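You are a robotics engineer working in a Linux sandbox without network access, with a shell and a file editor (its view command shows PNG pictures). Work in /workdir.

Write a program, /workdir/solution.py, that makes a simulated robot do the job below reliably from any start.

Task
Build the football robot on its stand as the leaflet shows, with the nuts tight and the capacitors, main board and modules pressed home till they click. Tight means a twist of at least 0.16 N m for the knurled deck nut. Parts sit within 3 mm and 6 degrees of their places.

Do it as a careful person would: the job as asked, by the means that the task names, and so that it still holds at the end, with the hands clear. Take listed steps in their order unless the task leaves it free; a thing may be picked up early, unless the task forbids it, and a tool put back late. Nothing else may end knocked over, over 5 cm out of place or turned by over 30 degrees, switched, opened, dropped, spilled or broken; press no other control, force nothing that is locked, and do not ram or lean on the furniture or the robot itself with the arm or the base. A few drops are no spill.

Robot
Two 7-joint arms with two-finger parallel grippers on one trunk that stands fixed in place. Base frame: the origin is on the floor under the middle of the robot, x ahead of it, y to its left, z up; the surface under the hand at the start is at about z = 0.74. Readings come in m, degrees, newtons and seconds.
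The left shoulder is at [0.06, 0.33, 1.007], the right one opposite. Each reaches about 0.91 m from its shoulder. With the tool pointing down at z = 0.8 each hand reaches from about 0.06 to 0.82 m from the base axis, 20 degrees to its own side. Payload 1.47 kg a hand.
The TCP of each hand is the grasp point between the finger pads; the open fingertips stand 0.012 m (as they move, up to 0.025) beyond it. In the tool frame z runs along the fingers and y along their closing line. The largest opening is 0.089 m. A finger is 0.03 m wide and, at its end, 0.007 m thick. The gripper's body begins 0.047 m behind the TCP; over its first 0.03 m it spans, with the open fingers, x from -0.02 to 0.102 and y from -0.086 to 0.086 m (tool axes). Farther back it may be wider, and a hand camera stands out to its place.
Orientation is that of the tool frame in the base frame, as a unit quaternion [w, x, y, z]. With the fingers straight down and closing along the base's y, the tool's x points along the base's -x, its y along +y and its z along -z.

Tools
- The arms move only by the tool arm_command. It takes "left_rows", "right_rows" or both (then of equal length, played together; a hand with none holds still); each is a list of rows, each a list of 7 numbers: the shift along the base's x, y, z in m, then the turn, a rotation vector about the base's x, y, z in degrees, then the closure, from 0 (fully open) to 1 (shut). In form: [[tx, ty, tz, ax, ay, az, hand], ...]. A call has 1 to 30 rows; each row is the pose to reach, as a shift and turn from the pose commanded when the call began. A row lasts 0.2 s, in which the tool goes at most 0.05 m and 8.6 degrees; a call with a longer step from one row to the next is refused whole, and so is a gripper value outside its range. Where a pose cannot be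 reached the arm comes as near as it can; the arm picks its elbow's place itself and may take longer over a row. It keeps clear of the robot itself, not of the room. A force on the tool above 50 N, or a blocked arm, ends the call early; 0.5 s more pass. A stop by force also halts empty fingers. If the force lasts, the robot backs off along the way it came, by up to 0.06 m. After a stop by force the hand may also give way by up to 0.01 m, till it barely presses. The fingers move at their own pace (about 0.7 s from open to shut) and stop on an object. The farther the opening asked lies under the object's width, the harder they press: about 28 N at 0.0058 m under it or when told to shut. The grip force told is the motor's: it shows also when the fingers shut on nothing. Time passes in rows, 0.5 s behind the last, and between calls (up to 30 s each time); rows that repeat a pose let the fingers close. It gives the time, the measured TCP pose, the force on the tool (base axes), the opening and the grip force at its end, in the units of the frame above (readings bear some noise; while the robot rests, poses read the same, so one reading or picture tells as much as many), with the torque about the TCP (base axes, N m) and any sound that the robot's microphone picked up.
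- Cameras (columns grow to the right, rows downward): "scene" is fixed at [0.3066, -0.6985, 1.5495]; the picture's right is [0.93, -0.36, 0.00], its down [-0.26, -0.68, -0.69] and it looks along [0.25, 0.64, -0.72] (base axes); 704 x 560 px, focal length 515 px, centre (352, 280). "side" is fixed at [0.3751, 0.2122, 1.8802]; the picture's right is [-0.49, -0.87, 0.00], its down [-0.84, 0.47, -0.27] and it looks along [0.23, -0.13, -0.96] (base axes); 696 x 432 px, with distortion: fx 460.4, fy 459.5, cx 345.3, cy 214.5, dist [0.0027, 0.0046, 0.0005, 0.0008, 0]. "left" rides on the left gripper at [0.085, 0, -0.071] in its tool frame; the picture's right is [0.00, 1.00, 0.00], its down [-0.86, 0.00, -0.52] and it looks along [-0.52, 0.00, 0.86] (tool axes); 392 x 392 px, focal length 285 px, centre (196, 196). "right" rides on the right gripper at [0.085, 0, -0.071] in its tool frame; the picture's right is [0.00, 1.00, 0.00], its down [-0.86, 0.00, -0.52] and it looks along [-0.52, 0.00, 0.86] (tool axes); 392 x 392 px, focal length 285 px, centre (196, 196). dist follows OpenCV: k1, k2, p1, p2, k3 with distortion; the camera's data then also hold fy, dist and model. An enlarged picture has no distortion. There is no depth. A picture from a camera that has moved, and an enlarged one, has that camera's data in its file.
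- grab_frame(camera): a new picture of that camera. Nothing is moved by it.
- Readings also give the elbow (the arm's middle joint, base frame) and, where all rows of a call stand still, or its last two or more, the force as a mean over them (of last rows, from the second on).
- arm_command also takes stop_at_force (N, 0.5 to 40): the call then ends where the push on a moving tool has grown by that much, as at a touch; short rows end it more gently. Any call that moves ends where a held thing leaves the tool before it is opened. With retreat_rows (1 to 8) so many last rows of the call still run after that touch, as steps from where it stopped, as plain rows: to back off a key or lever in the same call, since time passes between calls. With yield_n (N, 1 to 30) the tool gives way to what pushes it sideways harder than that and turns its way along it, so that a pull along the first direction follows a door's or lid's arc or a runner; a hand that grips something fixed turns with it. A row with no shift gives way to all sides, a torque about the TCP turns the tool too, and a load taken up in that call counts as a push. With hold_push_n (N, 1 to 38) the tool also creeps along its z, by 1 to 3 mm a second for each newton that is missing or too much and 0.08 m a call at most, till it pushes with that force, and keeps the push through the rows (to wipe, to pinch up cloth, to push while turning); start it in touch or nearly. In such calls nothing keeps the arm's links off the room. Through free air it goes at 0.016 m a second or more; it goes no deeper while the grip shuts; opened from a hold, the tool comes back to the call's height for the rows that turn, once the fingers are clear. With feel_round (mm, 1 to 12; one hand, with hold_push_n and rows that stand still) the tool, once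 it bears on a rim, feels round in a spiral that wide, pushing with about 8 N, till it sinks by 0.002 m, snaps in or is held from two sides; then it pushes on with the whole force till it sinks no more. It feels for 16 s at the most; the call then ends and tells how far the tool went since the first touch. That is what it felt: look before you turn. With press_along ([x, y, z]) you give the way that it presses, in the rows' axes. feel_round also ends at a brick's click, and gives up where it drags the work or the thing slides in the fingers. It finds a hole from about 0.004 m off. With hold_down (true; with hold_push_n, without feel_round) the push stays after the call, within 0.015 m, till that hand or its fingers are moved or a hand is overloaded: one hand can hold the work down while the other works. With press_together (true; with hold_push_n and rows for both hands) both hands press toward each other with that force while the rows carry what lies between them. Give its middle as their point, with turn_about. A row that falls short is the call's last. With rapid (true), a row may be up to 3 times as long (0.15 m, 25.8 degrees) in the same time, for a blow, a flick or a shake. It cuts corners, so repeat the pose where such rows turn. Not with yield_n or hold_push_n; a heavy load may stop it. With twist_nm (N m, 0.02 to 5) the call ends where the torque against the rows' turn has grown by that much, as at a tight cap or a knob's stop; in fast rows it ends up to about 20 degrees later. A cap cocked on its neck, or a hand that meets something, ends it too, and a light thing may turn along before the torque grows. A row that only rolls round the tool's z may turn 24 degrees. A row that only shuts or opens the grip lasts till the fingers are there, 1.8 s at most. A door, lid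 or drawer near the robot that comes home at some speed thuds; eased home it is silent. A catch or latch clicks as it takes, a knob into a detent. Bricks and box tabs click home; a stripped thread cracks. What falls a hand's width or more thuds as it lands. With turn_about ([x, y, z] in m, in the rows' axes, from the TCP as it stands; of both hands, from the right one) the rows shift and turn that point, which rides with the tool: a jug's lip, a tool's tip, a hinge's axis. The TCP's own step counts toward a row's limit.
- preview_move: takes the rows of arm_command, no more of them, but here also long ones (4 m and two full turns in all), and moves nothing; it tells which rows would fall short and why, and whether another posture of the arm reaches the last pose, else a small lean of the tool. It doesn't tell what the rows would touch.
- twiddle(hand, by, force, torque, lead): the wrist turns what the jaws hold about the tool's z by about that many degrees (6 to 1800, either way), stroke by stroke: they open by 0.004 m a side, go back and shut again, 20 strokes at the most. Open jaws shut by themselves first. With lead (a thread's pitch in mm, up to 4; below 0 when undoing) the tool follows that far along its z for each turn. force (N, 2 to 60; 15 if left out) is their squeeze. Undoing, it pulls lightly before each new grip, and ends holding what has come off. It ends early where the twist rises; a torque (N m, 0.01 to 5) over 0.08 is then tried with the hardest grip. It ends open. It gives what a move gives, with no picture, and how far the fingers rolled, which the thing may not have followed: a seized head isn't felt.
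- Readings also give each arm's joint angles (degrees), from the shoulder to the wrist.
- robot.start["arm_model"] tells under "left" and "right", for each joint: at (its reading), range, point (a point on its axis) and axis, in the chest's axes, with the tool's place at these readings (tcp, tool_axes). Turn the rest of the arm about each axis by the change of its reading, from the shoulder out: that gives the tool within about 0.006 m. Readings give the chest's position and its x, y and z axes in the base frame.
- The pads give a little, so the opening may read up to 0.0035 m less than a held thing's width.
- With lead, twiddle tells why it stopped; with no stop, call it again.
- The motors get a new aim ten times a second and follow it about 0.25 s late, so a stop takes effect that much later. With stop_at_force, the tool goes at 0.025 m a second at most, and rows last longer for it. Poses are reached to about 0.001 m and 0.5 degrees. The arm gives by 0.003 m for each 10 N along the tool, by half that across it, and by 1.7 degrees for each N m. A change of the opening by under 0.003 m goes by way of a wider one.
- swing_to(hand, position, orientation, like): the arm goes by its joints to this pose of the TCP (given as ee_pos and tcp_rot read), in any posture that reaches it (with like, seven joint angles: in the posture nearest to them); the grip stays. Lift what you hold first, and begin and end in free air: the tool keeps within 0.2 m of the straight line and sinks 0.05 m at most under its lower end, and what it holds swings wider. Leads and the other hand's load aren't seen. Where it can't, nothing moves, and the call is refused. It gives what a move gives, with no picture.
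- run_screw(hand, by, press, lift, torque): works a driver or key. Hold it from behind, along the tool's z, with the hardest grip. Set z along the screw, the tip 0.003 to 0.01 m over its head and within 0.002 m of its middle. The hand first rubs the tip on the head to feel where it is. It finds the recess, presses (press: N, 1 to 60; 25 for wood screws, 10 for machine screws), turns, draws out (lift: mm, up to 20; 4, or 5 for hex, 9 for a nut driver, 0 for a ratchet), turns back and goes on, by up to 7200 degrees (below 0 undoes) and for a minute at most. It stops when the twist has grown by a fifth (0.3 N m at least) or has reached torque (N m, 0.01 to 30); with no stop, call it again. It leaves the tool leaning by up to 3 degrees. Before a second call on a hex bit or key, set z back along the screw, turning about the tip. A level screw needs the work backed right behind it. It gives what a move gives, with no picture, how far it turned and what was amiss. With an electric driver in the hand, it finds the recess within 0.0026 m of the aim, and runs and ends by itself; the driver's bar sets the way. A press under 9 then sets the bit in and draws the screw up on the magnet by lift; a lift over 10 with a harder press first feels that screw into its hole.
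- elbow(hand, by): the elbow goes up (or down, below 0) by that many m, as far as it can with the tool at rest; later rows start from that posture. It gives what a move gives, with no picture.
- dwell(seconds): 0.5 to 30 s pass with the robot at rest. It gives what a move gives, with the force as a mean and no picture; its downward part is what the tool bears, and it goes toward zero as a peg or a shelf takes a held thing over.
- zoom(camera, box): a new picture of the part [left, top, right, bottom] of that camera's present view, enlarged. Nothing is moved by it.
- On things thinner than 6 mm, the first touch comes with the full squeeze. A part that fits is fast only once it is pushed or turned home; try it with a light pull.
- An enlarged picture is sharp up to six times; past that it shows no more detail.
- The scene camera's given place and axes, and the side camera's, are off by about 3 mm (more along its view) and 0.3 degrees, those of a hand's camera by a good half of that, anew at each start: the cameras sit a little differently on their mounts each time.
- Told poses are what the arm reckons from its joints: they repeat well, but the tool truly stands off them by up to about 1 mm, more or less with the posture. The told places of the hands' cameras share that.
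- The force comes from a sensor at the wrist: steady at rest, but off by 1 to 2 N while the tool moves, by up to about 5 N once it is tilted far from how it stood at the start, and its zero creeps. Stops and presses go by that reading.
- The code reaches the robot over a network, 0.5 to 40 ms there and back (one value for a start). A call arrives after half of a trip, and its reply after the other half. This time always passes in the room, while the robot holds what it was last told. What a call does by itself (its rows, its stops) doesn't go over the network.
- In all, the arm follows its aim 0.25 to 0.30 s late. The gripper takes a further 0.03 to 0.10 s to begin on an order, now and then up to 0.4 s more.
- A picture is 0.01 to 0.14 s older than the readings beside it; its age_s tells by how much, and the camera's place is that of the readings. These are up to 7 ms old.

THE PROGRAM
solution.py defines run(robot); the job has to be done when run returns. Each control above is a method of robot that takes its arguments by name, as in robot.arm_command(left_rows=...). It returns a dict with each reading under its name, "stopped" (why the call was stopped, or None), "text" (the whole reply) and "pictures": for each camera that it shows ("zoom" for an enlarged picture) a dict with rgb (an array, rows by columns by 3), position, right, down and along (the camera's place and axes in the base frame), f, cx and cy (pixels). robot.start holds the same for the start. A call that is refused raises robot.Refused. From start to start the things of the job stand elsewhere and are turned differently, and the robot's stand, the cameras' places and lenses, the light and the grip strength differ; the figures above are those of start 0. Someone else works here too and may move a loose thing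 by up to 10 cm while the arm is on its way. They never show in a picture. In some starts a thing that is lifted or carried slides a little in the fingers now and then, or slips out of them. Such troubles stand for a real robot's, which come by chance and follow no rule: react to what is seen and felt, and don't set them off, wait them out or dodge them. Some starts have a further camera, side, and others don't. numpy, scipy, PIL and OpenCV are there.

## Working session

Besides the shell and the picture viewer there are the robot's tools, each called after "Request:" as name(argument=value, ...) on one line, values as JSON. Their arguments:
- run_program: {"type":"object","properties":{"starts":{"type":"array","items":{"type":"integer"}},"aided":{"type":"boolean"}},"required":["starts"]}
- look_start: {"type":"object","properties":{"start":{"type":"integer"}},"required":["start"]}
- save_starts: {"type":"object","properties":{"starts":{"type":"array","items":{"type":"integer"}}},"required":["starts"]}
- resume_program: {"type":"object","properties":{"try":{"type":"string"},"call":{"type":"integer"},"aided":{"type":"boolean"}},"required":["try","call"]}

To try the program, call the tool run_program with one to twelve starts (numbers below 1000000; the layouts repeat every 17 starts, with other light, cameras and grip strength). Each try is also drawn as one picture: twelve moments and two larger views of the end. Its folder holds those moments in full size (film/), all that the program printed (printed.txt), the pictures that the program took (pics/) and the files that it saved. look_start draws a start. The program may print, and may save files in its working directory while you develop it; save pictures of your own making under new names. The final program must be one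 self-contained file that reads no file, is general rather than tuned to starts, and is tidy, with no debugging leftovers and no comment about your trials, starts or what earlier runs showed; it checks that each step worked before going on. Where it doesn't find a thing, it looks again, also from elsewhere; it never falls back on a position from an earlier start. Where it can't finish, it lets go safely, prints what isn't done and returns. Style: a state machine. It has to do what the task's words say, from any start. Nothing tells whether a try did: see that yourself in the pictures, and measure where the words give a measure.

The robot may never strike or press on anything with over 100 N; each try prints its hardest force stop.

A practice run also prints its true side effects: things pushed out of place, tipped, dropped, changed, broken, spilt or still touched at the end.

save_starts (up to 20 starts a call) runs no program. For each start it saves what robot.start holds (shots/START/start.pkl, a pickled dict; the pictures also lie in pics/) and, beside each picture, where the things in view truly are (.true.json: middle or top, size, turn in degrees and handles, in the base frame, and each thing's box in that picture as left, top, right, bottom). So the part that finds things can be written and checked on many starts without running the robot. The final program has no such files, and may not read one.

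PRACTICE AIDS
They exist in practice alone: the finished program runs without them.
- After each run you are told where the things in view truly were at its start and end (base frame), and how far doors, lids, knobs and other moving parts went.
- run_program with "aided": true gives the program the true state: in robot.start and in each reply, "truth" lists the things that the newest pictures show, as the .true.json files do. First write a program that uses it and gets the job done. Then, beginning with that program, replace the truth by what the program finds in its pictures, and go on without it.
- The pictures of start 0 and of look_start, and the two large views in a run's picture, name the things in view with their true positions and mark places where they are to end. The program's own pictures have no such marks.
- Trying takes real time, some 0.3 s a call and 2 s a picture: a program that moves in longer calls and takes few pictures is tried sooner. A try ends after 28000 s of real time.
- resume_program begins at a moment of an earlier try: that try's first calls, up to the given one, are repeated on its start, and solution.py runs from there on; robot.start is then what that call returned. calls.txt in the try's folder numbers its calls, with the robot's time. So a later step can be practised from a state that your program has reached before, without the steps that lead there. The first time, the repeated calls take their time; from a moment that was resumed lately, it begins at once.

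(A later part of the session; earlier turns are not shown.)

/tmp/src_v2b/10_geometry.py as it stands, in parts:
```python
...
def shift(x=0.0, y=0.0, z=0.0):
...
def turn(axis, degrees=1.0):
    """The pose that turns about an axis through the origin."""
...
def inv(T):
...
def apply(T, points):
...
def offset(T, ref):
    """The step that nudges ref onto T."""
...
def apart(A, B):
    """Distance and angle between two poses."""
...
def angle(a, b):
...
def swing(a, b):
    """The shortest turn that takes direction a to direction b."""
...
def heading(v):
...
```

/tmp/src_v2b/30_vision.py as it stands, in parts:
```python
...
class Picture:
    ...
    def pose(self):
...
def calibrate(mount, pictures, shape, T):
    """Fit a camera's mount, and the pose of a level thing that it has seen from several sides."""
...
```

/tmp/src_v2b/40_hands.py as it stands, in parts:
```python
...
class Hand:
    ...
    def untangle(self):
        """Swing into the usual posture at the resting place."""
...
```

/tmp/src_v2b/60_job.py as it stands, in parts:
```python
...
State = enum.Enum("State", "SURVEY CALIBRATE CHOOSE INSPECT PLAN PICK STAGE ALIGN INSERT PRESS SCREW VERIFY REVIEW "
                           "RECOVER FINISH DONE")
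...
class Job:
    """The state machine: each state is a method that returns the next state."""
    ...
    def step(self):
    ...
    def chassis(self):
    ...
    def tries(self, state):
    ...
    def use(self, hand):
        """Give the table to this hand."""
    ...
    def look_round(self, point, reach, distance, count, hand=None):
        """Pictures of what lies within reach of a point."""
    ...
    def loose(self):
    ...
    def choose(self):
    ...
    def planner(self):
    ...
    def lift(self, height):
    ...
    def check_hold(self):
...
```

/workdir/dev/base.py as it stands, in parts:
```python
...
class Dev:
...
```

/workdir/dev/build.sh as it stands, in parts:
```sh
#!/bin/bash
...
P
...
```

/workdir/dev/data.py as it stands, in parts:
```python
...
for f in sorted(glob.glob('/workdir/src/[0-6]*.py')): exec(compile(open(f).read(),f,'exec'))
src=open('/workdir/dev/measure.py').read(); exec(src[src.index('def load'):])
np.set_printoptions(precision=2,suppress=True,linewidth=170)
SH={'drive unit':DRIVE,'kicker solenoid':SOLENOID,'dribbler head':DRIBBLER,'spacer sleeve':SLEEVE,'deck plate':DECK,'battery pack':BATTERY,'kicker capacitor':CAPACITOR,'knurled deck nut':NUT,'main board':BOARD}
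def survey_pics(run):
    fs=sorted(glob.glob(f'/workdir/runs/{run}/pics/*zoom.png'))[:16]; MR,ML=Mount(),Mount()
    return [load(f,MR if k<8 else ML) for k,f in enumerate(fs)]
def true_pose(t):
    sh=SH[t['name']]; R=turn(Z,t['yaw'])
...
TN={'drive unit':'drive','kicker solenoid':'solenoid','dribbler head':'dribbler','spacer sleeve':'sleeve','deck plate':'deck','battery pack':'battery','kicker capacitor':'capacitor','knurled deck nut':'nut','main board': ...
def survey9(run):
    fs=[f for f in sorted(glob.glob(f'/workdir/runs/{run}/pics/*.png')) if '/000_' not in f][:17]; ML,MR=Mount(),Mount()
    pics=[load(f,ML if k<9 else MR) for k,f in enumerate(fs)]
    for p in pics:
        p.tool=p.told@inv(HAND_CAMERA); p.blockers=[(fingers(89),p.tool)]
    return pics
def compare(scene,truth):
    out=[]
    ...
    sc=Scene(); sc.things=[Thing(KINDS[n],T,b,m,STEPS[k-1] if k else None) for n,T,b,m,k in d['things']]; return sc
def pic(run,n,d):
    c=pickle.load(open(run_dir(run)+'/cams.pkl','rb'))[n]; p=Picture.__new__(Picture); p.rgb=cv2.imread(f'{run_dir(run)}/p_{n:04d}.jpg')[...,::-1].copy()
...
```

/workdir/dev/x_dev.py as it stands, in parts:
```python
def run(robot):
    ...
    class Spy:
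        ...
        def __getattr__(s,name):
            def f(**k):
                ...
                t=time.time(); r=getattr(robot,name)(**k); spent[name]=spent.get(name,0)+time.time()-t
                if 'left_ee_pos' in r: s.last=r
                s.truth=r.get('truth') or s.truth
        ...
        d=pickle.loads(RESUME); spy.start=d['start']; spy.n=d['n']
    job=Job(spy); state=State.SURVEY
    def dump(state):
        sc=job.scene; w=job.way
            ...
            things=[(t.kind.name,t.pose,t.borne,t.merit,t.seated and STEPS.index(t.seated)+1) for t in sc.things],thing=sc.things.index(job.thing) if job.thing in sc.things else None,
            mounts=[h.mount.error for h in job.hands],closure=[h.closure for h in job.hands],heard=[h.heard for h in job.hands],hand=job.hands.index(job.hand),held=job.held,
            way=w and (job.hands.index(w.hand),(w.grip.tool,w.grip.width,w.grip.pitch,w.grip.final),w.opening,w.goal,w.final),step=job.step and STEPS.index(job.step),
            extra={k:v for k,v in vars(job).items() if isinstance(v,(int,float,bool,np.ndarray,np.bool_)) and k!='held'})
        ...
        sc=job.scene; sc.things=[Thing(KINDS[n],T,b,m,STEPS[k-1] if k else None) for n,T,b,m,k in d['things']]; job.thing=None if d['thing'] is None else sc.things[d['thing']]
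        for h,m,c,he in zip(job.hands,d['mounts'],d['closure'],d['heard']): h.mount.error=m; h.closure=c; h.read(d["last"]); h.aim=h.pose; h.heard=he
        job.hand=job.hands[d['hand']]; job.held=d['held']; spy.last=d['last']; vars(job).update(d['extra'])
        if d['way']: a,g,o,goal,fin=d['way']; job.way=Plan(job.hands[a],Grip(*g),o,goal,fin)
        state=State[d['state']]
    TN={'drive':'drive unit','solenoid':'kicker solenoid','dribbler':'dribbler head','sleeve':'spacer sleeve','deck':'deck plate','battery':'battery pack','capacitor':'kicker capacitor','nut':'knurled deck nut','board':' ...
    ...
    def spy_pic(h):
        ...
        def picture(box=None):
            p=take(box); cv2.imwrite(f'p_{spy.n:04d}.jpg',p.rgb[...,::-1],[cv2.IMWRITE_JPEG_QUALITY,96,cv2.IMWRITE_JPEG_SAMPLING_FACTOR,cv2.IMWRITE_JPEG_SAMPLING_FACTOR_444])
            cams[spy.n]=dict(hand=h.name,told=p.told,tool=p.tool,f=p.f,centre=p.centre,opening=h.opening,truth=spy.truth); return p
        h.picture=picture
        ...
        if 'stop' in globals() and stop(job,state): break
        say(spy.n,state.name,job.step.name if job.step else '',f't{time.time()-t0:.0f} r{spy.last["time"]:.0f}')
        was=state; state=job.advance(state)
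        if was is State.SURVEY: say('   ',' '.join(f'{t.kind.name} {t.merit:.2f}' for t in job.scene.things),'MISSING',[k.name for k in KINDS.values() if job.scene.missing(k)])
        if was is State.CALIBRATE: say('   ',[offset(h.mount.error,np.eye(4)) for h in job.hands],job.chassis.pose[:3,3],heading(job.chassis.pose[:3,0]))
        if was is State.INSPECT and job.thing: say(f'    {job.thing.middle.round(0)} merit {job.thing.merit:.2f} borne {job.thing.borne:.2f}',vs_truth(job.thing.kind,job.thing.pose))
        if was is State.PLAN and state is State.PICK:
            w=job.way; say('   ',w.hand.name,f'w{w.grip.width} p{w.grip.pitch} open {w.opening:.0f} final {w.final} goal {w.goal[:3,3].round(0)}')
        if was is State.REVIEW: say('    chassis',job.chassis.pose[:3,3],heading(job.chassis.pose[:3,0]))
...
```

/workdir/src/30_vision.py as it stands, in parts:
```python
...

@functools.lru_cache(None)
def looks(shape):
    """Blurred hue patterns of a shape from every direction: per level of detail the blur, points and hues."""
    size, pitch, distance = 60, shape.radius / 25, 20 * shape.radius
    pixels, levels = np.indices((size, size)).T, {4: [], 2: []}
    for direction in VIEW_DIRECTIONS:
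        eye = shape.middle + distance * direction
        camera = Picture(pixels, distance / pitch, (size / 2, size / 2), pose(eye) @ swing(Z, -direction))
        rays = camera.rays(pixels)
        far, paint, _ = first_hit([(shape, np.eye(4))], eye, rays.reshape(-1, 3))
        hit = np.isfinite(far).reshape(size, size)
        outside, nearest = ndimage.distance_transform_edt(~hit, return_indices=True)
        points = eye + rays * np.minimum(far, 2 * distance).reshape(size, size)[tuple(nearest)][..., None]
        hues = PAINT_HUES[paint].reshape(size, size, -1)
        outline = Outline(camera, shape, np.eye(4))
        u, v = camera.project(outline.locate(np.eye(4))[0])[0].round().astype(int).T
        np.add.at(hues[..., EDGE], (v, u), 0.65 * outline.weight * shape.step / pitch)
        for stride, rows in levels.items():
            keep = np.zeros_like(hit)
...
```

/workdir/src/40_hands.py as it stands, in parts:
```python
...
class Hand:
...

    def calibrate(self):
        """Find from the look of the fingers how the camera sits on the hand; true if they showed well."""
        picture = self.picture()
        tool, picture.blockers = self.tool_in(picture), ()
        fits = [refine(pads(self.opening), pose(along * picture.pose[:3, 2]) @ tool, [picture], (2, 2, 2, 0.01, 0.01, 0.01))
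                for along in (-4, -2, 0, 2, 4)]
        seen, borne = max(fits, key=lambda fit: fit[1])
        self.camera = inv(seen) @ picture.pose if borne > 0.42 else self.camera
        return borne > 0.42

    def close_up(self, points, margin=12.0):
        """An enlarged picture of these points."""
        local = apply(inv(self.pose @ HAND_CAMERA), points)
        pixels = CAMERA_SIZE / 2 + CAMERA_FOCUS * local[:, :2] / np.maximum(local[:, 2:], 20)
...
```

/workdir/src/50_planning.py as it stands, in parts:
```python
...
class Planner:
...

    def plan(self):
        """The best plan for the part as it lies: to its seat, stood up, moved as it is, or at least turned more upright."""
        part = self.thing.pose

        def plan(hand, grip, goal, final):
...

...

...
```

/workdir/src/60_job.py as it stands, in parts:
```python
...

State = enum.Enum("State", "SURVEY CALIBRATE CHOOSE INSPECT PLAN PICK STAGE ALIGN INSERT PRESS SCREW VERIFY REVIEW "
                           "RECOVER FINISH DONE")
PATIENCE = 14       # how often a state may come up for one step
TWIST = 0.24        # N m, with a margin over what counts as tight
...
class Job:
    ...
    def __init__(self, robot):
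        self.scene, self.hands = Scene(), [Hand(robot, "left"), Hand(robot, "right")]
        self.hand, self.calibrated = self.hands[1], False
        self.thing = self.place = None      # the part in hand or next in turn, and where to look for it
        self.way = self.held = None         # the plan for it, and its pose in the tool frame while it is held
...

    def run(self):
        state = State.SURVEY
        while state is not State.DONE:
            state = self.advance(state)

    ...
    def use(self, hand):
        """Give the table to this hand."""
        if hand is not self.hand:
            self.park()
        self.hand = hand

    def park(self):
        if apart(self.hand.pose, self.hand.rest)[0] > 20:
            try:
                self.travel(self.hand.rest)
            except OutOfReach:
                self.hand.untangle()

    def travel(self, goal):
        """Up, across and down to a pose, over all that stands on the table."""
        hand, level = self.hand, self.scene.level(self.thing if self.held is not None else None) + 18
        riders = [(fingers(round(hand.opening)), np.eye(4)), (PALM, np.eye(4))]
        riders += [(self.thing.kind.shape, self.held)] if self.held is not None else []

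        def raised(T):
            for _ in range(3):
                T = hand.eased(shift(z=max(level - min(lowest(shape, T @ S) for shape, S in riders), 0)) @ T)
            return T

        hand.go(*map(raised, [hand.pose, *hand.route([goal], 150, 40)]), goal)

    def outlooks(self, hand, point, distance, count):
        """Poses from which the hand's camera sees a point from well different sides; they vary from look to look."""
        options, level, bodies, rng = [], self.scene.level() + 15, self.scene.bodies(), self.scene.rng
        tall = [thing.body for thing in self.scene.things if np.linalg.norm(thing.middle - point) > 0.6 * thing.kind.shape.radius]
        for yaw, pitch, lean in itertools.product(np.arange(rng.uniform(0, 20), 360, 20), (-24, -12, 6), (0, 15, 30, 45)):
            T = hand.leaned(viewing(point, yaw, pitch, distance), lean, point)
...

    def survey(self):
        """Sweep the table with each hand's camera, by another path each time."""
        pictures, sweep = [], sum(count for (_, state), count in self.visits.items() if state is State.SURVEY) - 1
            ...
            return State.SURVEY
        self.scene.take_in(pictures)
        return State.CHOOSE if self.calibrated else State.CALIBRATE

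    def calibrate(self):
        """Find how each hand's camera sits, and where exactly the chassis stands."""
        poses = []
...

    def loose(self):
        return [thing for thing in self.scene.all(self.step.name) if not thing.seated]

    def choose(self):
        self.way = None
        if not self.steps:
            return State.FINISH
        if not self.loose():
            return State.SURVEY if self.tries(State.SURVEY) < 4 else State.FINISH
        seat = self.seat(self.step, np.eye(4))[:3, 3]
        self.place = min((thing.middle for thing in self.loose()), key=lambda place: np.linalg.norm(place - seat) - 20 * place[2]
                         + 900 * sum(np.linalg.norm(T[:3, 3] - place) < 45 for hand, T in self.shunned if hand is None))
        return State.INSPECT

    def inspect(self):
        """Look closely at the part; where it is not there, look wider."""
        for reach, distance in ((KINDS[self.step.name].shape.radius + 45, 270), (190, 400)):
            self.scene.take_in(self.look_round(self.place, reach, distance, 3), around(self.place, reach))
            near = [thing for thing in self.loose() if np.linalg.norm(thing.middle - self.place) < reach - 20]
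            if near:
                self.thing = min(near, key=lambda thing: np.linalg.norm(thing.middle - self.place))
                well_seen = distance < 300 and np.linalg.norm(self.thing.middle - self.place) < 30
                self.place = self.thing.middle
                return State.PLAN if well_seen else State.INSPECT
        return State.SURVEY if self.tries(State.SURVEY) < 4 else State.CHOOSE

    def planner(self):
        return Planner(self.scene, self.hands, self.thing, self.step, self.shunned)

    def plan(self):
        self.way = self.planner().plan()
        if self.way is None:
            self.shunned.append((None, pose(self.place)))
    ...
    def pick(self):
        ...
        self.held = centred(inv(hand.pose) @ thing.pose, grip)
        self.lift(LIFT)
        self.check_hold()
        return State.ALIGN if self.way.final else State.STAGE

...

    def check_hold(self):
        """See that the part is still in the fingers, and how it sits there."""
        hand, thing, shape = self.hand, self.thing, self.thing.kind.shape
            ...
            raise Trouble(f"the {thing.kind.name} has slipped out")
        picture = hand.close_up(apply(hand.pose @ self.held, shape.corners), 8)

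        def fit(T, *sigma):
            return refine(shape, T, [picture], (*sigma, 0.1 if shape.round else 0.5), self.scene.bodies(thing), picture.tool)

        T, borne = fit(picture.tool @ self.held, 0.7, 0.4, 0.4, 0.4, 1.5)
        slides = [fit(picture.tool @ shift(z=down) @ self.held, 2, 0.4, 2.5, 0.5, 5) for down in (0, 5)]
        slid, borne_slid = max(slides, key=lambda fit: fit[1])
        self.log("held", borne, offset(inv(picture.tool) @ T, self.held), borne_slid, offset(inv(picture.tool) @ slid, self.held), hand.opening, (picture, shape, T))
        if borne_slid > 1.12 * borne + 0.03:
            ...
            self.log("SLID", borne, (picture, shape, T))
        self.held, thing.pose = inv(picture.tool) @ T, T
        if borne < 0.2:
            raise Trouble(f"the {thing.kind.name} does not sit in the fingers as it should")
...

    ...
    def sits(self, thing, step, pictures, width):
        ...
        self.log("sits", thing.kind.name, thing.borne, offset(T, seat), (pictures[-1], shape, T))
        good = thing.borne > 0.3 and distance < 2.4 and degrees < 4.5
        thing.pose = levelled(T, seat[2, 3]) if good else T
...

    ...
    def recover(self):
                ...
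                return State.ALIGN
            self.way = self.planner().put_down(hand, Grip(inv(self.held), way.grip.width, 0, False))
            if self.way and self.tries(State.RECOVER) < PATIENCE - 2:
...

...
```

```bash
cd /workdir && cat dev/ed.py && python - <<'P'
exec(open('/workdir/dev/ed.py').read())
edit(J,
('''State = enum.Enum("State", "SURVEY CALIBRATE CHOOSE''','''State = enum.Enum("State", "CALIBRATE SURVEY CHOOSE'''),
('PATIENCE = 14 ','PATIENCE = 20 '),
('''        self.hand, self.calibrated = self.hands[1], False
''','''        self.hand = self.hands[1]           # the one that has the table to itself
'''),
('''        state = State.SURVEY
        while''','''        state = State.CALIBRATE
        while'''),
('''        """Give the table to this hand."""
        if hand is not self.hand:
            self.park()
        self.hand = hand

    def park(self):
        if apart(self.hand.pose, self.hand.rest)[0] > 20:
            try:
                self.travel(self.hand.rest)
            except OutOfReach:
                self.hand.untangle()

    def travel(self, goal):
        """Up, across and down to a pose, over all that stands on the table."""
''','''        """Give the table to this hand."""
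        if hand is not self.hand:
            self.park()
        self.hand = hand
        if hand.tangle > 115:
            self.park()

    def park(self, tangle=80):
        """Take the hand out of the way, and there untangle an arm that is tangled more than that."""
        hand = self.hand
        for goal in (hand.rest, pose(np.r_[hand.pose[:2, 3], 1080], hand.pose[:3, :3])):
            if apart(hand.pose, hand.rest)[0] > 20:
                with contextlib.suppress(OutOfReach):
                    self.fly(goal)
        if hand.tangle > tangle or apart(hand.pose, hand.rest)[0] > 20:
            hand.swing_to_rest()

    def travel(self, goal):
        """Fly to a pose, by way of the resting place if the arm gets tangled."""
        try:
            self.fly(goal)
        except OutOfReach:
            if self.hand.tangle < 115:
                raise
            self.park()
            self.fly(goal)

    def fly(self, goal):
        """Up, across and down to a pose, over all that stands on the table."""
'''),
('''    def survey(self):
''','''    def calibrate(self):
        """Find how each hand's camera sits; where the fingers do not stand out, try before other backgrounds."""
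        for hand in self.hands:
            hand.open_to(FULL_OPENING)
            for y in (330, 440, 220):
                if hand.calibrate():
                    break
                self.use(hand)
                self.travel(tool_pose((480, y * hand.side, 1060), 90 * hand.side))
        return State.SURVEY

    def survey(self):
'''),
('''        self.scene.take_in(pictures)
        return State.CHOOSE if self.calibrated else State.CALIBRATE
''','''        self.scene.take_in(pictures)
        if not self.loose():
            self.scene.take_in(pictures, fallen=KINDS[self.step.name])
        return State.REVIEW
'''))
cut(J,'''    def calibrate(self):
        """Find how each hand's camera sits, and where''','    def loose(self):','')
cut(J,'''    def choose(self):''','    def planner(self):','''    def choose(self):
        self.way = None
        if not self.steps or not self.loose() and self.tries(State.SURVEY) >= 4:
            return State.FINISH
        if not self.loose():
            return State.INSPECT if self.tries(State.INSPECT) else State.SURVEY
        seat = self.seat(self.step, np.eye(4))[:3, 3]
        self.place = min((thing.middle for thing in self.loose()), key=lambda place: np.linalg.norm(place - seat) - 20 * place[2]
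                         + 900 * sum(np.linalg.norm(T[:3, 3] - place) < 45 for hand, T in self.shunned if hand is None))
        return State.INSPECT

    def inspect(self):
        """Look closely at the part; where it is not there or does not lie as usual, look wider and for any way up."""
        kind, least = KINDS[self.step.name], LIKELY - 0.05 * (self.tries(State.INSPECT) - 1)
        for reach, distance in ((kind.shape.radius + 45, 270), (190, 400)):
            pictures = self.look_round(self.place, reach, distance, 3)
            for fallen in (None, kind):
                self.scene.take_in(pictures, around(self.place, reach), fallen)
                near = [thing for thing in self.loose() if np.linalg.norm(thing.middle - self.place) < reach - 20]
                thing = min(near, key=lambda thing: np.linalg.norm(thing.middle - self.place), default=None)
                if thing and thing.merit > SURE and not self.scene.missing(kind):
                    break
            if thing and thing.merit > least:
                well_seen = distance < 300 and np.linalg.norm(thing.middle - self.place) < 30
                self.thing, self.place = thing, thing.middle
                return State.PLAN if well_seen else State.INSPECT
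        return State.SURVEY if self.tries(State.SURVEY) < 4 else State.CHOOSE

''')
edit(J,
('''    def plan(self):
        self.way =''','''    def plan(self):
        if self.thing.kind.shape.round:
            self.thing.pose = self.thing.pose @ turn(Z, heading(self.thing.pose[2, :2]))
        self.way ='''),
('''        self.lift(LIFT)
        self.check_hold()''','''        self.lift(LIFT)
        self.check_hold(0.8)'''),
('''    def check_hold(self):
        """See that the part is still in the fingers, and how it sits there."""''','''    def check_hold(self, depth=0.4):
        """See that the part is still in the fingers, and how it sits there; its depth may be off by that much."""'''),
('''        picture = hand.close_up(apply(hand.pose @ self.held, shape.corners), 8)
''','''        picture = hand.close_up(apply(hand.pose @ self.held, shape.corners), 8)
        tool = hand.tool_in(picture)
'''),
('self.scene.bodies(thing), picture.tool)','self.scene.bodies(thing), tool)'),
('fit(picture.tool @ self.held, 0.7, 0.4, 0.4, 0.4, 1.5)','fit(tool @ self.held, 0.7, 0.4, depth, 0.4, 1.5)'),
('fit(picture.tool @ shift(z=down)','fit(tool @ shift(z=down)'),
('offset(inv(picture.tool) @ T, self.held), borne_slid, offset(inv(picture.tool) @ slid','offset(inv(tool) @ T, self.held), borne_slid, offset(inv(tool) @ slid'),
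('''inv(picture.tool) @ T, T
        if borne < 0.2:''','''inv(tool) @ T, T
        if borne < 0.17:'''),
('thing.borne > 0.3 and distance < 2.4 and degrees < 4.5','thing.borne > 0.24 and distance < 3 and degrees < 5.5'),
('Grip(inv(self.held), way.grip.width, 0, False)','Grip(inv(self.held), way.grip.width)'),
('''            self.park()
            hand.untangle()
        self.way = None
        return State.SURVEY if not self.calibrated else State.INSPECT if way else State.CHOOSE''','''            self.park(0)
        self.way = None
        return State.SURVEY if not self.scene.all("chassis") else State.INSPECT if way else State.CHOOSE'''))

edit('/workdir/dev/x_dev.py',
('state=State.SURVEY\n','state=State.CALIBRATE\n'),
("mounts=[h.mount.error for h in job.hands]","cameras=[h.camera for h in job.hands],shunned=[(h and job.hands.index(h),T) for h,T in job.shunned],visits={(s and STEPS.index(s)+1,t.name):c for (s,t),c in job.visits.items()}"),
("w.grip.width,w.grip.pitch,w.grip.final","w.grip.width,w.grip.flaw,w.grip.final"),
("zip(job.hands,d['mounts'],d['closure'],d['heard']): h.mount.error=m;","zip(job.hands,d.get('cameras') or [HAND_CAMERA@m for m in d['mounts']],d['closure'],d['heard']): h.camera=m;"),
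("        state=State[d['state']]","        job.shunned=[(None if h is None else job.hands[h],T) for h,T in d.get('shunned',[])]; job.visits.update({(STEPS[s-1] if s else None,State[t]):c for (s,t),c in d.get('visits',{}).items()})\n        state=State[d['state']]"),
("told=p.told,tool=p.tool,","tool=h.tool_in(p),camera=p.pose,"),
("[offset(h.mount.error,np.eye(4)) for h in job.hands],job.chassis.pose[:3,3],heading(job.chassis.pose[:3,0]))","[offset(h.camera,HAND_CAMERA)[:3] for h in job.hands])"),
("p{w.grip.pitch} open","lean {angle((job.thing.pose@w.grip.tool)[:3,2],-Z):.0f}>{angle((w.goal@w.grip.tool)[:3,2],-Z):.0f} tilt {angle(job.thing.pose[:3,2],Z):.0f}>{angle(w.goal[:3,2],Z):.0f} open"),
("""r{spy.last["time"]:.0f}')""","""r{spy.last["time"]:.0f} tangle {job.hands[0].tangle:.0f} {job.hands[1].tangle:.0f}')"""),
("                if 'left_ee_pos' in r:","                if name=='swing_to': say('      ! swing',s.n,k['hand'],r[k['hand']+'_joint angles'])\n                if 'left_ee_pos' in r:"),
)
P
git -C /workdir status 2>/dev/null | head -3; grep -n "class Mount" -A25 /tmp/src_v2/30_vision.py | head -60; cat dev/t_search.py
```

```text
def edit(p,*pairs):
    s=open(p).read()
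    for a,b in pairs:
        assert s.count(a)==1,(p,a,s.count(a)); s=s.replace(a,b)
    open(p,'w').write(s)
def cut(p,a,b,new=''):
    s=open(p).read(); assert s.count(a)==1,(p,a,s.count(a)); i=s.index(a); j=s.index(b,i) if b else len(s); open(p,'w').write(s[:i]+new+s[j:])
G,PA,M,V,F,H,PL,J=['/workdir/src/'+n for n in('10_geometry.py','15_paints.py','20_models.py','30_vision.py','35_finding.py','40_hands.py','50_planning.py','60_job.py')]
62:class Mount:
63-    """How a hand camera sits off its told place."""
64-
65-    def __init__(self):
66-        self.error = np.eye(4)
67-
68-
69-def first_hit(bodies, eye, rays):
70-    """Distance, paint and solid (of the first body only, else -1) where rays meet placed shapes."""
71-    far, paint, solid = np.full(len(rays), np.inf), np.full(len(rays), -1), np.full(len(rays), -1)
72-    for k, (shape, T) in enumerate(bodies):
73-        to_middle = apply(T, shape.middle) - eye
74-        near = np.flatnonzero(np.linalg.norm(np.cross(rays, to_middle), axis=1) < shape.radius)
75-        if len(near):
76-            hit, which = shape.cast(apply(inv(T), eye), rays[near] @ T[:3, :3])
77-            closer = hit < far[near] - 0.01
78-            near, which = near[closer], which[closer]
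79-            far[near], paint[near], solid[near] = hit[closer], shape.paints[which], -1 if k else which
80-    return far, paint, solid
81-
82-
83-class Outline:
84-    """The edges of a placed shape that one picture should show, and the contrast across them."""
85-
86-    def __init__(self, picture, shape, T, others=()):
87-        self.picture, self.shape = picture, shape
import os; os.environ['OMP_NUM_THREADS']=os.environ['OPENBLAS_NUM_THREADS']='1'
exec(open('/workdir/dev/data.py').read()); cv2.setNumThreads(1)
for run in sys.argv[1:]:
    pics=survey9(run); truth=json.load(open(f'/workdir/runs/{run}/truth.json')); t0=time.time()
    sc=Scene(); sc.find_fixtures(pics); t1=time.time(); sc.take_in(pics)
    print(run,'t %.0f %.0f'%(t1-t0,time.time()-t1),compare(sc,truth),flush=True)
    pickle.dump([(t.kind.name,t.pose) for t in sc.things],open(f'/tmp/{run}.pkl','wb'))
    mont([draw(p,sc.bodies()) for p in pics],5,f'/tmp/{run}.png')
```

```bash
cd /workdir && python - <<'P'
exec(open('/workdir/dev/ed.py').read())
D='/workdir/dev/data.py'
edit(D,("src=open('/workdir/dev/measure.py').read(); exec(src[src.index('def load'):])",
'''src=open('/workdir/dev/measure.py').read(); exec(src[src.index('def draw'):src.index('def bundle')])
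def load(f):
    d=json.load(open(f[:-4]+'.json')); R=Rotation.from_matrix(np.array([d['right'],d['down'],d['along']]).T).as_matrix()
    p=Picture(cv2.imread(f)[...,::-1].copy(),d['f'],(d['cx'],d['cy']),pose(1000*np.array(d['position']),R)); p.name=f; return p'''))
cut(D,'def survey_pics','def true_pose','')
cut(D,'def survey9','def compare','''def survey9(run):
    pics=[load(f) for f in [f for f in sorted(glob.glob(f'/workdir/runs/{run}/pics/*.png')) if '/000_' not in f][:17]]
    for p in pics: p.tool=p.pose@inv(HAND_CAMERA); p.blockers=[(fingers(89),p.tool)]
    return pics
''')
cut(D,'def pic(run',None,'''@functools.lru_cache(None)
def cams_of(run): return pickle.load(open(run_dir(run)+'/cams.pkl','rb'))
def pic(run,n,d=None):
    c=cams_of(run)[n]; cam=c['camera'] if 'camera' in c else c['told']@d['mounts'][c['hand']=='right']
    p=Picture(cv2.imread(f'{run_dir(run)}/p_{n:04d}.jpg')[...,::-1].copy(),c['f'],c['centre']+.5,cam,[(fingers(round(c['opening'])),c['tool']),(PALM_FRONT,c['tool'])])
    p.tool,p.truth,p.n=c['tool'],c['truth'],n; return p
def pics(run,a,b,d=None): return [pic(run,n,d) for n in sorted(cams_of(run)) if a<n<=b]

def job_of(run,n,kind='*'):
    d=state(run,n,kind)
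    class R: start=d['start']
    job=Job(R); job.scene=sc=scene_of(d); job.thing=None if d['thing'] is None else sc.things[d['thing']]
    for h,m,c in zip(job.hands,d.get('cameras') or [HAND_CAMERA@m for m in d['mounts']],d['closure']): h.camera=m; h.closure=c; h.read(d["last"]); h.aim=h.pose
    job.hand=job.hands[d['hand']]; job.held=d['held']; vars(job).update(d['extra'])
    job.shunned=[(None if h is None else job.hands[h],T) for h,T in d.get('shunned',[])]
    if d['way']: a,g,o,goal,fin=d['way']; job.way=Plan(job.hands[a],Grip(*g),o,goal,fin)
    return job,d
''')
P
grep -n "told" /tmp/src_v2/30_vision.py /tmp/src_v2/40_hands.py; python - <<'P'
import json,glob
f=sorted(glob.glob('/workdir/runs/009_start17/pics/*zoom.json'))[0]; print(open(f).read()[:600])
P
time bash dev/ts.sh
```

```text
/tmp/src_v2/30_vision.py:4:    """A hand camera's picture; its pose is the told one, corrected by what is known of the mount."""
/tmp/src_v2/30_vision.py:10:        self.told = pose(np.array(data["position"]) * 1000, axes.as_matrix())
/tmp/src_v2/30_vision.py:14:        return self.told @ self.mount.error
/tmp/src_v2/30_vision.py:63:    """How a hand camera sits off its told place."""
/tmp/src_v2/40_hands.py:176:        picture.tool = pose(self.pose[:3, 3], (picture.told @ inv(HAND_CAMERA))[:3, :3])
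/tmp/src_v2/40_hands.py:177:        picture.told = picture.tool @ HAND_CAMERA
{"position": [0.5258, 0.5112, 1.1838], "right": [-0.9977, 0.0043, -0.0684], "down": [-0.0183, 0.9455, 0.3252], "along": [0.0661, 0.3257, -0.9431], "f": 473.6, "cx": 325.6, "cy": 325.6, "age_s": 0.105}
009_start17 t 49 74 chassis 1.30 leaflet 1.46 rail 1.50 rack 1.46 board 1.66 dribbler 1.74 solenoid 1.41 deck 1.65 sleeve 1.75 1.65 1.58 gyro 1.76 radio 1.82 battery 1.57 drive 1.58 1.57 1.56 1.35 capacitor 1.60 1.40 nut 1.73 1.69 1.38
009_start18 t 30 45 chassis 1.47 leaflet 1.36 rail 1.37 rack 1.40 board 1.73 dribbler 1.72 solenoid 1.33 deck 1.61 sleeve 1.60 1.52 1.48 gyro 1.74 radio 1.74 battery 1.41 drive 1.62 1.40 1.46 1.36 capacitor 1.49 1.40 nut 1.63 1.43 1.14
009_start19 t 18 36 chassis 1.40 leaflet 1.41 rail 1.42 rack 1.49 board 1.72 dribbler 1.70 solenoid 1.50 deck 1.71 sleeve 1.67 1.43 1.42 gyro 1.84 radio 1.82 battery 1.53 drive 1.73 1.67 1.48 BAD [397. 514. 768.] d 6 tilt 111/95 dy 0, 1.43 BAD [436.  39. 769.] d 6 tilt 111/95 dy 0, capacitor 1.50 1.38 nut 1.73 1.73 1.72
009_start20 t 37 38 chassis 1.44 leaflet 1.26 rail 1.38 rack 1.50 board 1.71 dribbler 1.71 solenoid 1.48 deck 1.52 sleeve 1.60 1.54 1.53 gyro 1.80 radio 1.75 battery 1.55 drive 1.64 1.63 1.57 1.56 capacitor 1.48 1.42 nut 1.59 1.51 1.41
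009_start21 t 32 75 chassis 1.37 leaflet 1.44 rail 1.43 rack 1.49 board 1.74 dribbler 1.66 solenoid 1.35 deck 1.64 sleeve 1.68 1.68 1.46 gyro 1.78 radio 1.75 battery 1.46 drive 1.67 1.66 1.61 1.44 capacitor 1.49 1.47 nut 1.70 1.56 1.01
009_start22 t 26 35 chassis 1.46 leaflet 1.36 rail 1.22 rack 1.45 board 1.75 dribbler 1.75 solenoid 1.60 deck 1.67 sleeve 1.59 1.58 1.58 gyro 1.82 radio 1.81 battery 1.38 drive 1.68 1.63 1.54 1.44 capacitor 1.55 1.52 nut MISSING 1.69 1.50
009_start23 t 48 45 chassis 1.46 leaflet 1.33 rail 1.34 rack 1.40 board 1.66 dribbler 1.60 solenoid 1.47 deck 1.62 sleeve 1.50 1.41 1.40 gyro 1.71 radio 1.74 battery 1.28 drive 1.54 1.51 BAD [359. 172. 759.] d 7 tilt 86/95 dy 0, 1.50 1.40 capacitor 1.48 1.39 nut 1.64 1.64 1.31 BAD [ 881. -256.  751.] d 202 tilt 90/0 dy 0,
009_start24 t 40 60 chassis 1.36 leaflet 1.34 rail 1.50 rack 1.44 board 1.74 dribbler 1.61 solenoid 1.48 deck 1.73 sleeve 1.70 1.64 1.57 gyro 1.84 radio 1.75 battery 1.62 drive 1.68 1.60 1.56 1.64 capacitor 1.53 1.46 nut 1.36 1.26 1.06
009_start25 t 23 39 chassis 1.40 leaflet 1.38 rail 1.34 rack 1.47 board 1.73 dribbler 1.71 solenoid 1.50 BAD [ 504. -565.  754.] d 24 tilt 0/0 dy -179, deck 1.67 sleeve 1.68 1.64 1.63 gyro 1.82 radio 1.77 battery 1.53 drive 1.71 1.66 1.43 1.32 capacitor 1.56 1.55 nut 1.66 1.56 1.35
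real	7m13.412s
user	12m21.338s
sys	0m6.326s
```

```bash
cd /workdir && cat > dev/t_plan.py <<'P'
exec(open('/workdir/dev/data.py').read())
class R: start=pickle.load(open('/workdir/shots/0/start.pkl','rb'))
hands=[Hand(R,'left'),Hand(R,'right')]
def chain(sc,th,step):
    line=''
    for k in range(5):
        if th.kind.shape.round: th.pose=th.pose@turn(Z,heading(th.pose[2,:2]))
        t=time.time(); P=Planner(sc,hands,th,step,()); p=P.plan()
        if p is None: return line+f' NO PLAN {th.middle.round(0)} tilt {angle(th.pose[:3,2],Z):.0f} t{time.time()-t:.1f}'
        a,b=th.pose@p.grip.tool,p.goal@p.grip.tool
        line+=f" [{p.hand.name[0]} w{p.grip.width:.0f} tilt {angle(th.pose[:3,2],Z):.0f}>{angle(p.goal[:3,2],Z):.0f} lean {angle(a[:3,2],-Z):.0f}>{angle(b[:3,2],-Z):.0f} room {P.room(a,p.grip.width,th.pose,(16,10,6))[1]:.1f}>{P.room(b,p.grip.width,p.goal,(5,) if p.final else (10,))[1]:.1f} s {p.hand.strain(a):.1f}>{p.hand.strain(b):.1f} t{time.time()-t:.1f}]"
        if p.final: return line
        T=p.goal; line+=f' fall {lowest(th.kind.shape,T)-TABLE:.0f}'
        if angle(T[:3,2],Z)<35 and th.kind.name!='drive': T=pose(T[:3,3])@swing(T[:3,2],Z)@pose(rot=T[:3,:3])
        th.pose=shift(z=TABLE-lowest(th.kind.shape,T))@T
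    return line+' LOOP'
if __name__=='__main__':
  for run in sys.argv[1:]:
    sc=Scene(); sc.things=[Thing(KINDS[n],T) for n,T in pickle.load(open(f'/tmp/{run}.pkl','rb'))]; print(run)
    for step in STEPS:
        th=[t for t in sc.all(step.name) if not t.seated]
        if not th: continue
        th=th[0]; line=chain(sc,th,step)
        th.pose=sc.all(step.host)[0].pose@step.seat; th.seated=step
        print(' ',step.name,line,flush=True)
P
(python dev/t_plan.py 009_start{17,18,19,20} > /tmp/pa.txt 2>&1 & python dev/t_plan.py 009_start{21,22,23,24,25} > /tmp/pb.txt 2>&1 &) ; python dev/mk.py -s "job.step.name=='dribbler'"
```

```text
2104 solution.py
```

Request:
run_program(starts=[8], aided=true)

```text
start 8: the program ran to its end; ended at 170 s after 82 calls; force stops 0; side effects: none; picture: runs/020_start8/film.png
truly, at the start (base frame, m): drive unit middle [0.336, 0.191, 0.759], turned 93.0 degrees; drive unit middle [0.374, 0.278, 0.765], turned 180.0 degrees; drive unit middle [0.367, 0.072, 0.759], turned 65.0 degrees; drive unit middle [0.33, -0.009, 0.759], turned 120.0 degrees; kicker solenoid middle [0.527, -0.571, 0.754], turned 69.0 degrees; dribbler head middle [0.381, -0.437, 0.767], turned -166.0 degrees; spacer sleeve middle [0.654, -0.231, 0.778], turned -88.0 degrees; spacer sleeve middle [0.656, -0.286, 0.778], turned -88.0 degrees; spacer sleeve middle [0.658, -0.341, 0.778], turned -88.0 degrees; deck plate middle [0.565, 0.188, 0.747], turned -75.0 degrees; battery pack middle [0.511, -0.273, 0.795], turned -76.0 degrees; kicker capacitor middle [0.381, -0.152, 0.765], turned -1.0 degrees; kicker capacitor middle [0.736, -0.325, 0.765], turned -124.0 degrees; knurled deck nut middle [0.651, -0.488, 0.747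], turned -104.0 degrees; knurled deck nut middle [0.516, -0.19, 0.747], turned -85.0 degrees; knurled deck nut middle [0.651, -0.164, 0.747], turned 101.0 degrees
truly, at the end (base frame, m): drive unit middle [0.336, 0.191, 0.759], turned 93.0 degrees; drive unit middle [0.374, 0.278, 0.765], turned 180.0 degrees; drive unit middle [0.367, 0.072, 0.759], turned 65.0 degrees; drive unit middle [0.33, -0.009, 0.759], turned 120.0 degrees; kicker solenoid middle [0.508, -0.049, 0.782], turned -90.0 degrees; dribbler head middle [0.381, -0.437, 0.767], turned -166.0 degrees; spacer sleeve middle [0.654, -0.231, 0.778], turned -88.0 degrees; spacer sleeve middle [0.656, -0.286, 0.778], turned -88.0 degrees; spacer sleeve middle [0.658, -0.341, 0.778], turned -88.0 degrees; deck plate middle [0.565, 0.188, 0.747], turned -75.0 degrees; battery pack middle [0.511, -0.273, 0.795], turned -76.0 degrees; kicker capacitor middle [0.381, -0.152, 0.765], turned -1.0 degrees; kicker capacitor middle [0.736, -0.325, 0.765], turned -124.0 degrees; knurled deck nut middle [0.651, -0.488, 0.747], turned -104.0 degrees; knurled deck nut middle [0.516, -0.19, 0.747], turned -85.0 degrees; knurled deck nut middle [0.651, -0.164, 0.747], turned 101.0 degrees
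calls 82 real 259 {'arm_command': 138, 'grab_frame': 3, 'zoom': 23, 'elbow': 2} cpu 94 left 18
```

```bash
cd /workdir && cat runs/020_start8/log.txt; cat /tmp/pa.txt /tmp/pb.txt | cut -c1-330 | grep -v -E "^  [a-z]+  \[[^]]*\]$"
```

```text
0 CALIBRATE solenoid t0 r0 tangle 24 73
    [array([-1.11,  0.89,  1.98]), array([-1.03, -0.33,  2.01])]
4 SURVEY solenoid t4 r2 tangle 24 73
    chassis 1.51 leaflet 1.39 rack 1.47 rail 1.36 board 1.70 dribbler 1.75 solenoid 1.58 deck 1.65 sleeve 1.72 sleeve 1.70 sleeve 1.67 gyro 1.85 radio 1.81 battery 1.57 drive 1.68 drive 1.60 drive 1.55 drive 1.55 capacitor 1.59 capacitor 1.58 nut 1.72 nut 1.62 nut 1.40 MISSING []
42 REVIEW solenoid t147 r56 tangle 14 80
     49 chassis 0.59 [-0.53  0.71  1.07  0.   -0.04  0.09]
    chassis [534.66 -49.7  768.03] -89.94246198626465
49 CHOOSE solenoid t185 r104 tangle 14 83
49 INSPECT solenoid t185 r104 tangle 14 83
    [ 527. -571.  755.] merit 1.36 borne 0.41 [truth-est [ 0.4 -0.3 -0.8] tilt 0/0 yaw 69.0/70]
57 PLAN solenoid t207 r125 tangle 14 28
    right w26 lean 0>0 tilt 0>0 open 42 final True goal [518. -50. 768.]
57 PICK solenoid t207 r125 tangle 14 28
     61 hover 0.51 [truth-est [-0.4 -0.2 -0.8] tilt 0/0 yaw 69.0/70]
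     66 grip 26.10 26 [ 0.28 -0.37  0.62]
     68 held 0.61 [-0.28  0.04 -0.5  -0.01  0.04  0.05] 0.61 [-0.16  0.04 -0.63 -0.01  0.15  0.06] 26.10
68 ALIGN solenoid t226 r146 tangle 14 37
     71 held 0.52 [-0.04 -0.01  0.02 -0.02  0.09  0.02] 0.53 [-0.23 -0.    0.17 -0.04 -0.04  0.01] 26.10
     74 held 0.43 [-0.05 -0.02 -0.06 -0.01 -0.34  0.05] 0.47 [-1.89 -0.01  1.44 -0.01 -2.45  0.07] 26.10
     75 chassis 0.52 [ 0.47 -0.1   0.34  0.   -0.01  0.03]
75 INSERT solenoid t249 r161 tangle 14 35
     78 over 11.43 [-0.29 -0.7  11.43  0.39  0.11  0.02]
     79 down 1.53 [ 0.31  0.9   1.53 -0.3   0.22 -0.1 ] [-0.2 -0.2  0.1] True [] [ 203. -234. 1250.]
81 VERIFY solenoid t258 r170 tangle 14 34
     82 sits solenoid 0.53 [-0.04  0.73 -0.55  0.19  0.46  0.22]
009_start17
  drive  [l w57 tilt 95>95 lean 13>13 room 8.0>8.0 s 1.0>0.1 t1.4] fall 0 [l w57 tilt 95>95 lean 1>1 room 8.0>8.0 s 0.0>0.0 t2.6] fall 0 [l w57 tilt 95>95 lean 1>1 room 8.0>8.0 s 0.0>0.0 t2.6] fall 0 [l w57 tilt 95>95 lean 1>1 room 8.0>8.0 s 0.0>0.0 t2.6] fall 0 [l w57 tilt 95>95 lean 1>1 room 8.0>8.0 s 0.0>0.0 t2.6] fall 0 LOOP
  drive  [l w57 tilt 87>13 lean 27>47 room 8.0>8.0 s 0.3>0.0 t1.1] fall 0 [l w36 tilt 13>0 lean 18>12 room 8.0>5.5 s 0.0>0.8 t0.1]
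  drive  [l w57 tilt 95>13 lean 47>35 room 8.0>8.0 s 0.4>0.1 t1.4] fall 0 [l w36 tilt 13>0 lean 18>12 room 8.0>5.5 s 0.0>0.7 t0.1]
009_start18
  drive  [l w57 tilt 95>95 lean 1>1 room 4.0>8.0 s 0.6>0.0 t1.9] fall 0 [l w57 tilt 95>95 lean 1>1 room 8.0>8.0 s 0.0>0.0 t2.1] fall 0 [l w57 tilt 95>95 lean 1>1 room 8.0>8.0 s 0.0>0.0 t2.3] fall 0 [l w57 tilt 95>95 lean 1>1 room 8.0>8.0 s 0.0>0.0 t2.3] fall 0 [l w57 tilt 95>95 lean 1>1 room 8.0>8.0 s 0.0>0.0 t2.2] fall 0 LOOP
  drive  [r w57 tilt 90>13 lean 42>35 room 7.6>8.0 s 0.2>0.2 t1.4] fall 0 [r w36 tilt 13>0 lean 13>0 room 8.0>4.8 s 0.2>0.4 t0.1]
  drive  [l w57 tilt 87>13 lean 27>47 room 8.0>8.0 s 0.6>0.0 t0.9] fall 0 [l w36 tilt 13>0 lean 13>0 room 8.0>5.5 s 0.2>0.8 t0.1]
  drive  [r w57 tilt 96>13 lean 36>47 room 8.0>6.6 s 0.0>0.2 t1.1] fall 0 [r w36 tilt 13>0 lean 13>0 room 8.0>5.5 s 0.2>0.1 t0.1]
  battery  [r w18 tilt 91>91 lean 17>17 room 5.6>7.9 s 0.7>0.1 t1.0] fall -0 [r w18 tilt 91>0 lean 43>48 room 3.6>8.0 s 0.3>0.0 t1.2] fall 0 [r w18 tilt 0>0 lean 0>0 room 8.0>5.5 s 0.0>0.5 t0.4]
009_start19
  drive  [l w57 tilt 75>13 lean 15>47 room 8.0>8.0 s 0.3>0.2 t1.5] fall 0 [r w36 tilt 13>0 lean 13>0 room 8.0>4.8 s 0.5>0.8 t0.2]
  drive  [r w57 tilt 93>13 lean 45>35 room 8.0>8.0 s 0.6>0.3 t1.2] fall 0 [l w36 tilt 13>0 lean 13>0 room 8.0>4.8 s 0.5>0.6 t0.1]
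  drive  [l w36 tilt 111>24 lean 33>60 room 8.0>8.0 s 0.7>0.0 t1.1] fall 0 [r w36 tilt 24>0 lean 24>0 room 8.0>5.5 s 0.0>0.4 t0.3]
  drive  [r w36 tilt 111>13 lean 66>49 room 4.5>8.0 s 0.0>0.3 t1.0] fall 0 [l w36 tilt 13>0 lean 13>0 room 8.0>5.5 s 0.6>0.2 t0.2]
  nut  [r w23 tilt 0>0 lean 12>12 room 5.6>5.2 s 0.5>0.0 t9.0] fall 0 [l w23 tilt 0>0 lean 0>0 room 5.8>4.2 s 0.7>0.4 t1.9]
009_start20
  drive  [l w57 tilt 96>96 lean 1>1 room 8.0>8.0 s 0.4>0.0 t1.8] fall 0 [l w57 tilt 96>13 lean 36>47 room 8.0>8.0 s 0.2>0.1 t1.8] fall 0 [l w36 tilt 13>0 lean 13>0 room 8.0>4.8 s 0.2>0.9 t0.1]
  drive  [l w57 tilt 95>13 lean 35>47 room 8.0>8.0 s 0.5>0.1 t1.6] fall 0 [l w36 tilt 13>0 lean 13>0 room 8.0>4.8 s 0.2>0.6 t0.2]
  drive  [l w57 tilt 96>13 lean 36>47 room 8.0>8.0 s 0.3>0.0 t1.5] fall 0 [l w36 tilt 13>0 lean 13>0 room 8.0>5.5 s 0.2>0.6 t0.2]
  drive  [l w57 tilt 92>13 lean 20>59 room 4.7>8.0 s 0.4>0.0 t1.6] fall 0 [l w36 tilt 13>0 lean 13>0 room 8.0>5.5 s 0.2>0.2 t0.2]
009_start21
  drive  [l w57 tilt 94>94 lean 2>2 room 8.0>8.0 s 0.2>0.0 t2.9] fall -0 [l w57 tilt 94>94 lean 2>2 room 8.0>8.0 s 0.0>0.0 t2.7] fall 0 [l w57 tilt 94>94 lean 2>2 room 8.0>8.0 s 0.0>0.0 t2.7] fall 0 [l w57 tilt 94>94 lean 2>2 room 8.0>8.0 s 0.0>0.0 t2.9] fall 0 [l w57 tilt 94>94 lean 2>2 room 8.0>8.0 s 0.0>0.0 t2.6] fall 0 LOOP
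  drive  [l w57 tilt 94>13 lean 22>59 room 8.0>8.0 s 0.6>0.0 t0.9] fall 0 [l w36 tilt 13>0 lean 13>0 room 8.0>4.8 s 0.2>0.8 t0.1]
  drive  [l w57 tilt 95>13 lean 35>47 room 8.0>8.0 s 0.5>0.2 t2.3] fall 0 [l w36 tilt 13>0 lean 13>0 room 8.0>5.5 s 0.2>0.8 t0.2]
  nut  [r w23 tilt 0>0 lean 24>24 room 5.8>5.4 s 0.9>0.0 t4.6] fall 0 [r w23 tilt 0>0 lean 0>0 room 5.8>4.2 s 0.0>0.6 t0.9]
009_start22
  drive  [l w57 tilt 94>94 lean 2>2 room 8.0>8.0 s 0.3>0.1 t2.1] fall -0 [l w57 tilt 94>94 lean 2>2 room 8.0>8.0 s 0.0>0.0 t2.4] fall 0 [l w57 tilt 94>94 lean 2>2 room 8.0>8.0 s 0.0>0.0 t2.4] fall 0 [l w57 tilt 94>94 lean 2>2 room 8.0>8.0 s 0.0>0.0 t2.3] fall 0 [l w57 tilt 94>94 lean 2>2 room 8.0>8.0 s 0.0>0.0 t2.6] fall 0 LOOP
  drive  [l w57 tilt 93>13 lean 33>47 room 8.0>8.0 s 0.7>0.0 t0.8] fall 0 [l w36 tilt 13>0 lean 13>0 room 8.0>4.8 s 0.2>0.7 t0.2]
  drive  [l w36 tilt 95>13 lean 39>61 room 6.7>8.0 s 0.4>0.0 t1.0] fall 0 [l w36 tilt 13>0 lean 13>0 room 8.0>5.5 s 0.0>0.4 t0.1]
009_start23
  drive  [l w57 tilt 93>13 lean 21>59 room 8.0>7.3 s 0.5>0.1 t1.5] fall 0 [r w36 tilt 13>0 lean 13>0 room 8.0>4.8 s 0.5>0.6 t0.3]
  drive  [r w57 tilt 86>13 lean 38>35 room 8.0>8.0 s 0.1>0.3 t3.5] fall 0 [l w36 tilt 13>0 lean 13>0 room 8.0>4.8 s 0.4>0.4 t0.3]
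  drive  [l w57 tilt 94>13 lean 34>47 room 8.0>6.0 s 0.6>0.0 t1.7] fall 0 [r w36 tilt 13>0 lean 13>0 room 8.0>5.5 s 0.0>0.3 t0.2]
  drive  [l w57 tilt 91>13 lean 31>47 room 8.0>6.5 s 0.5>0.0 t2.2] fall 0 [r w36 tilt 13>0 lean 13>0 room 8.0>5.5 s 0.1>0.6 t0.2]
  nut  [r w23 tilt 90>90 lean 54>54 room 4.5>4.2 s 0.9>0.0 t3.3] fall 0 [r w23 tilt 90>0 lean 42>48 room 1.7>2.0 s 0.7>0.0 t8.5] fall 4 [l w23 tilt 0>0 lean 0>0 room 5.8>4.2 s 0.7>0.2 t1.3]
009_start24
  drive  [r w57 tilt 95>13 lean 35>47 room 8.0>7.0 s 0.9>0.2 t1.4] fall 0 [r w36 tilt 13>0 lean 13>0 room 8.0>4.8 s 0.1>0.7 t0.1]
  drive  [r w57 tilt 94>13 lean 22>59 room 8.0>8.0 s 0.5>0.0 t2.0] fall 0 [r w36 tilt 13>0 lean 18>12 room 8.0>5.5 s 0.1>0.9 t0.3]
  drive  [l w57 tilt 79>13 lean 19>47 room 8.0>8.0 s 0.4>0.1 t1.1] fall 0 [l w36 tilt 13>0 lean 13>0 room 8.0>5.5 s 0.2>0.3 t0.2]
  capacitor  [r w22 tilt 1>0 lean 23>24 room 8.0>8.0 s 0.9>0.0 t4.9] fall 0 [r w22 tilt 0>0 lean 0>0 room 8.0>2.6 s 0.0>0.7 t0.6]
009_start25
  drive  [l w57 tilt 80>13 lean 21>47 room 8.0>8.0 s 0.4>0.0 t2.4] fall 0 [l w36 tilt 13>0 lean 13>0 room 8.0>4.8 s 0.2>0.9 t0.2]
  drive  [l w57 tilt 95>13 lean 47>35 room 8.0>8.0 s 0.7>0.0 t1.7] fall 0 [l w36 tilt 13>0 lean 13>0 room 8.0>4.8 s 0.2>0.6 t0.2]
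  drive  [l w57 tilt 96>13 lean 48>35 room 8.0>8.0 s 0.0>0.1 t1.3] fall 0 [l w36 tilt 13>0 lean 13>0 room 8.0>5.5 s 0.1>0.6 t0.1]
  drive  [r w57 tilt 102>13 lean 42>47 room 8.0>8.0 s 0.7>0.3 t0.8] fall 0 [r w36 tilt 13>0 lean 13>0 room 8.0>5.5 s 0.1>0.3 t0.2]
  gyro  [r w23 tilt 0>0 lean 12>12 room 6.6>6.1 s 1.0>0.0 t1.2] fall 0 [r w23 tilt 0>0 lean 0>0 room 6.7>1.8 s 0.0>0.1 t0.1]
```

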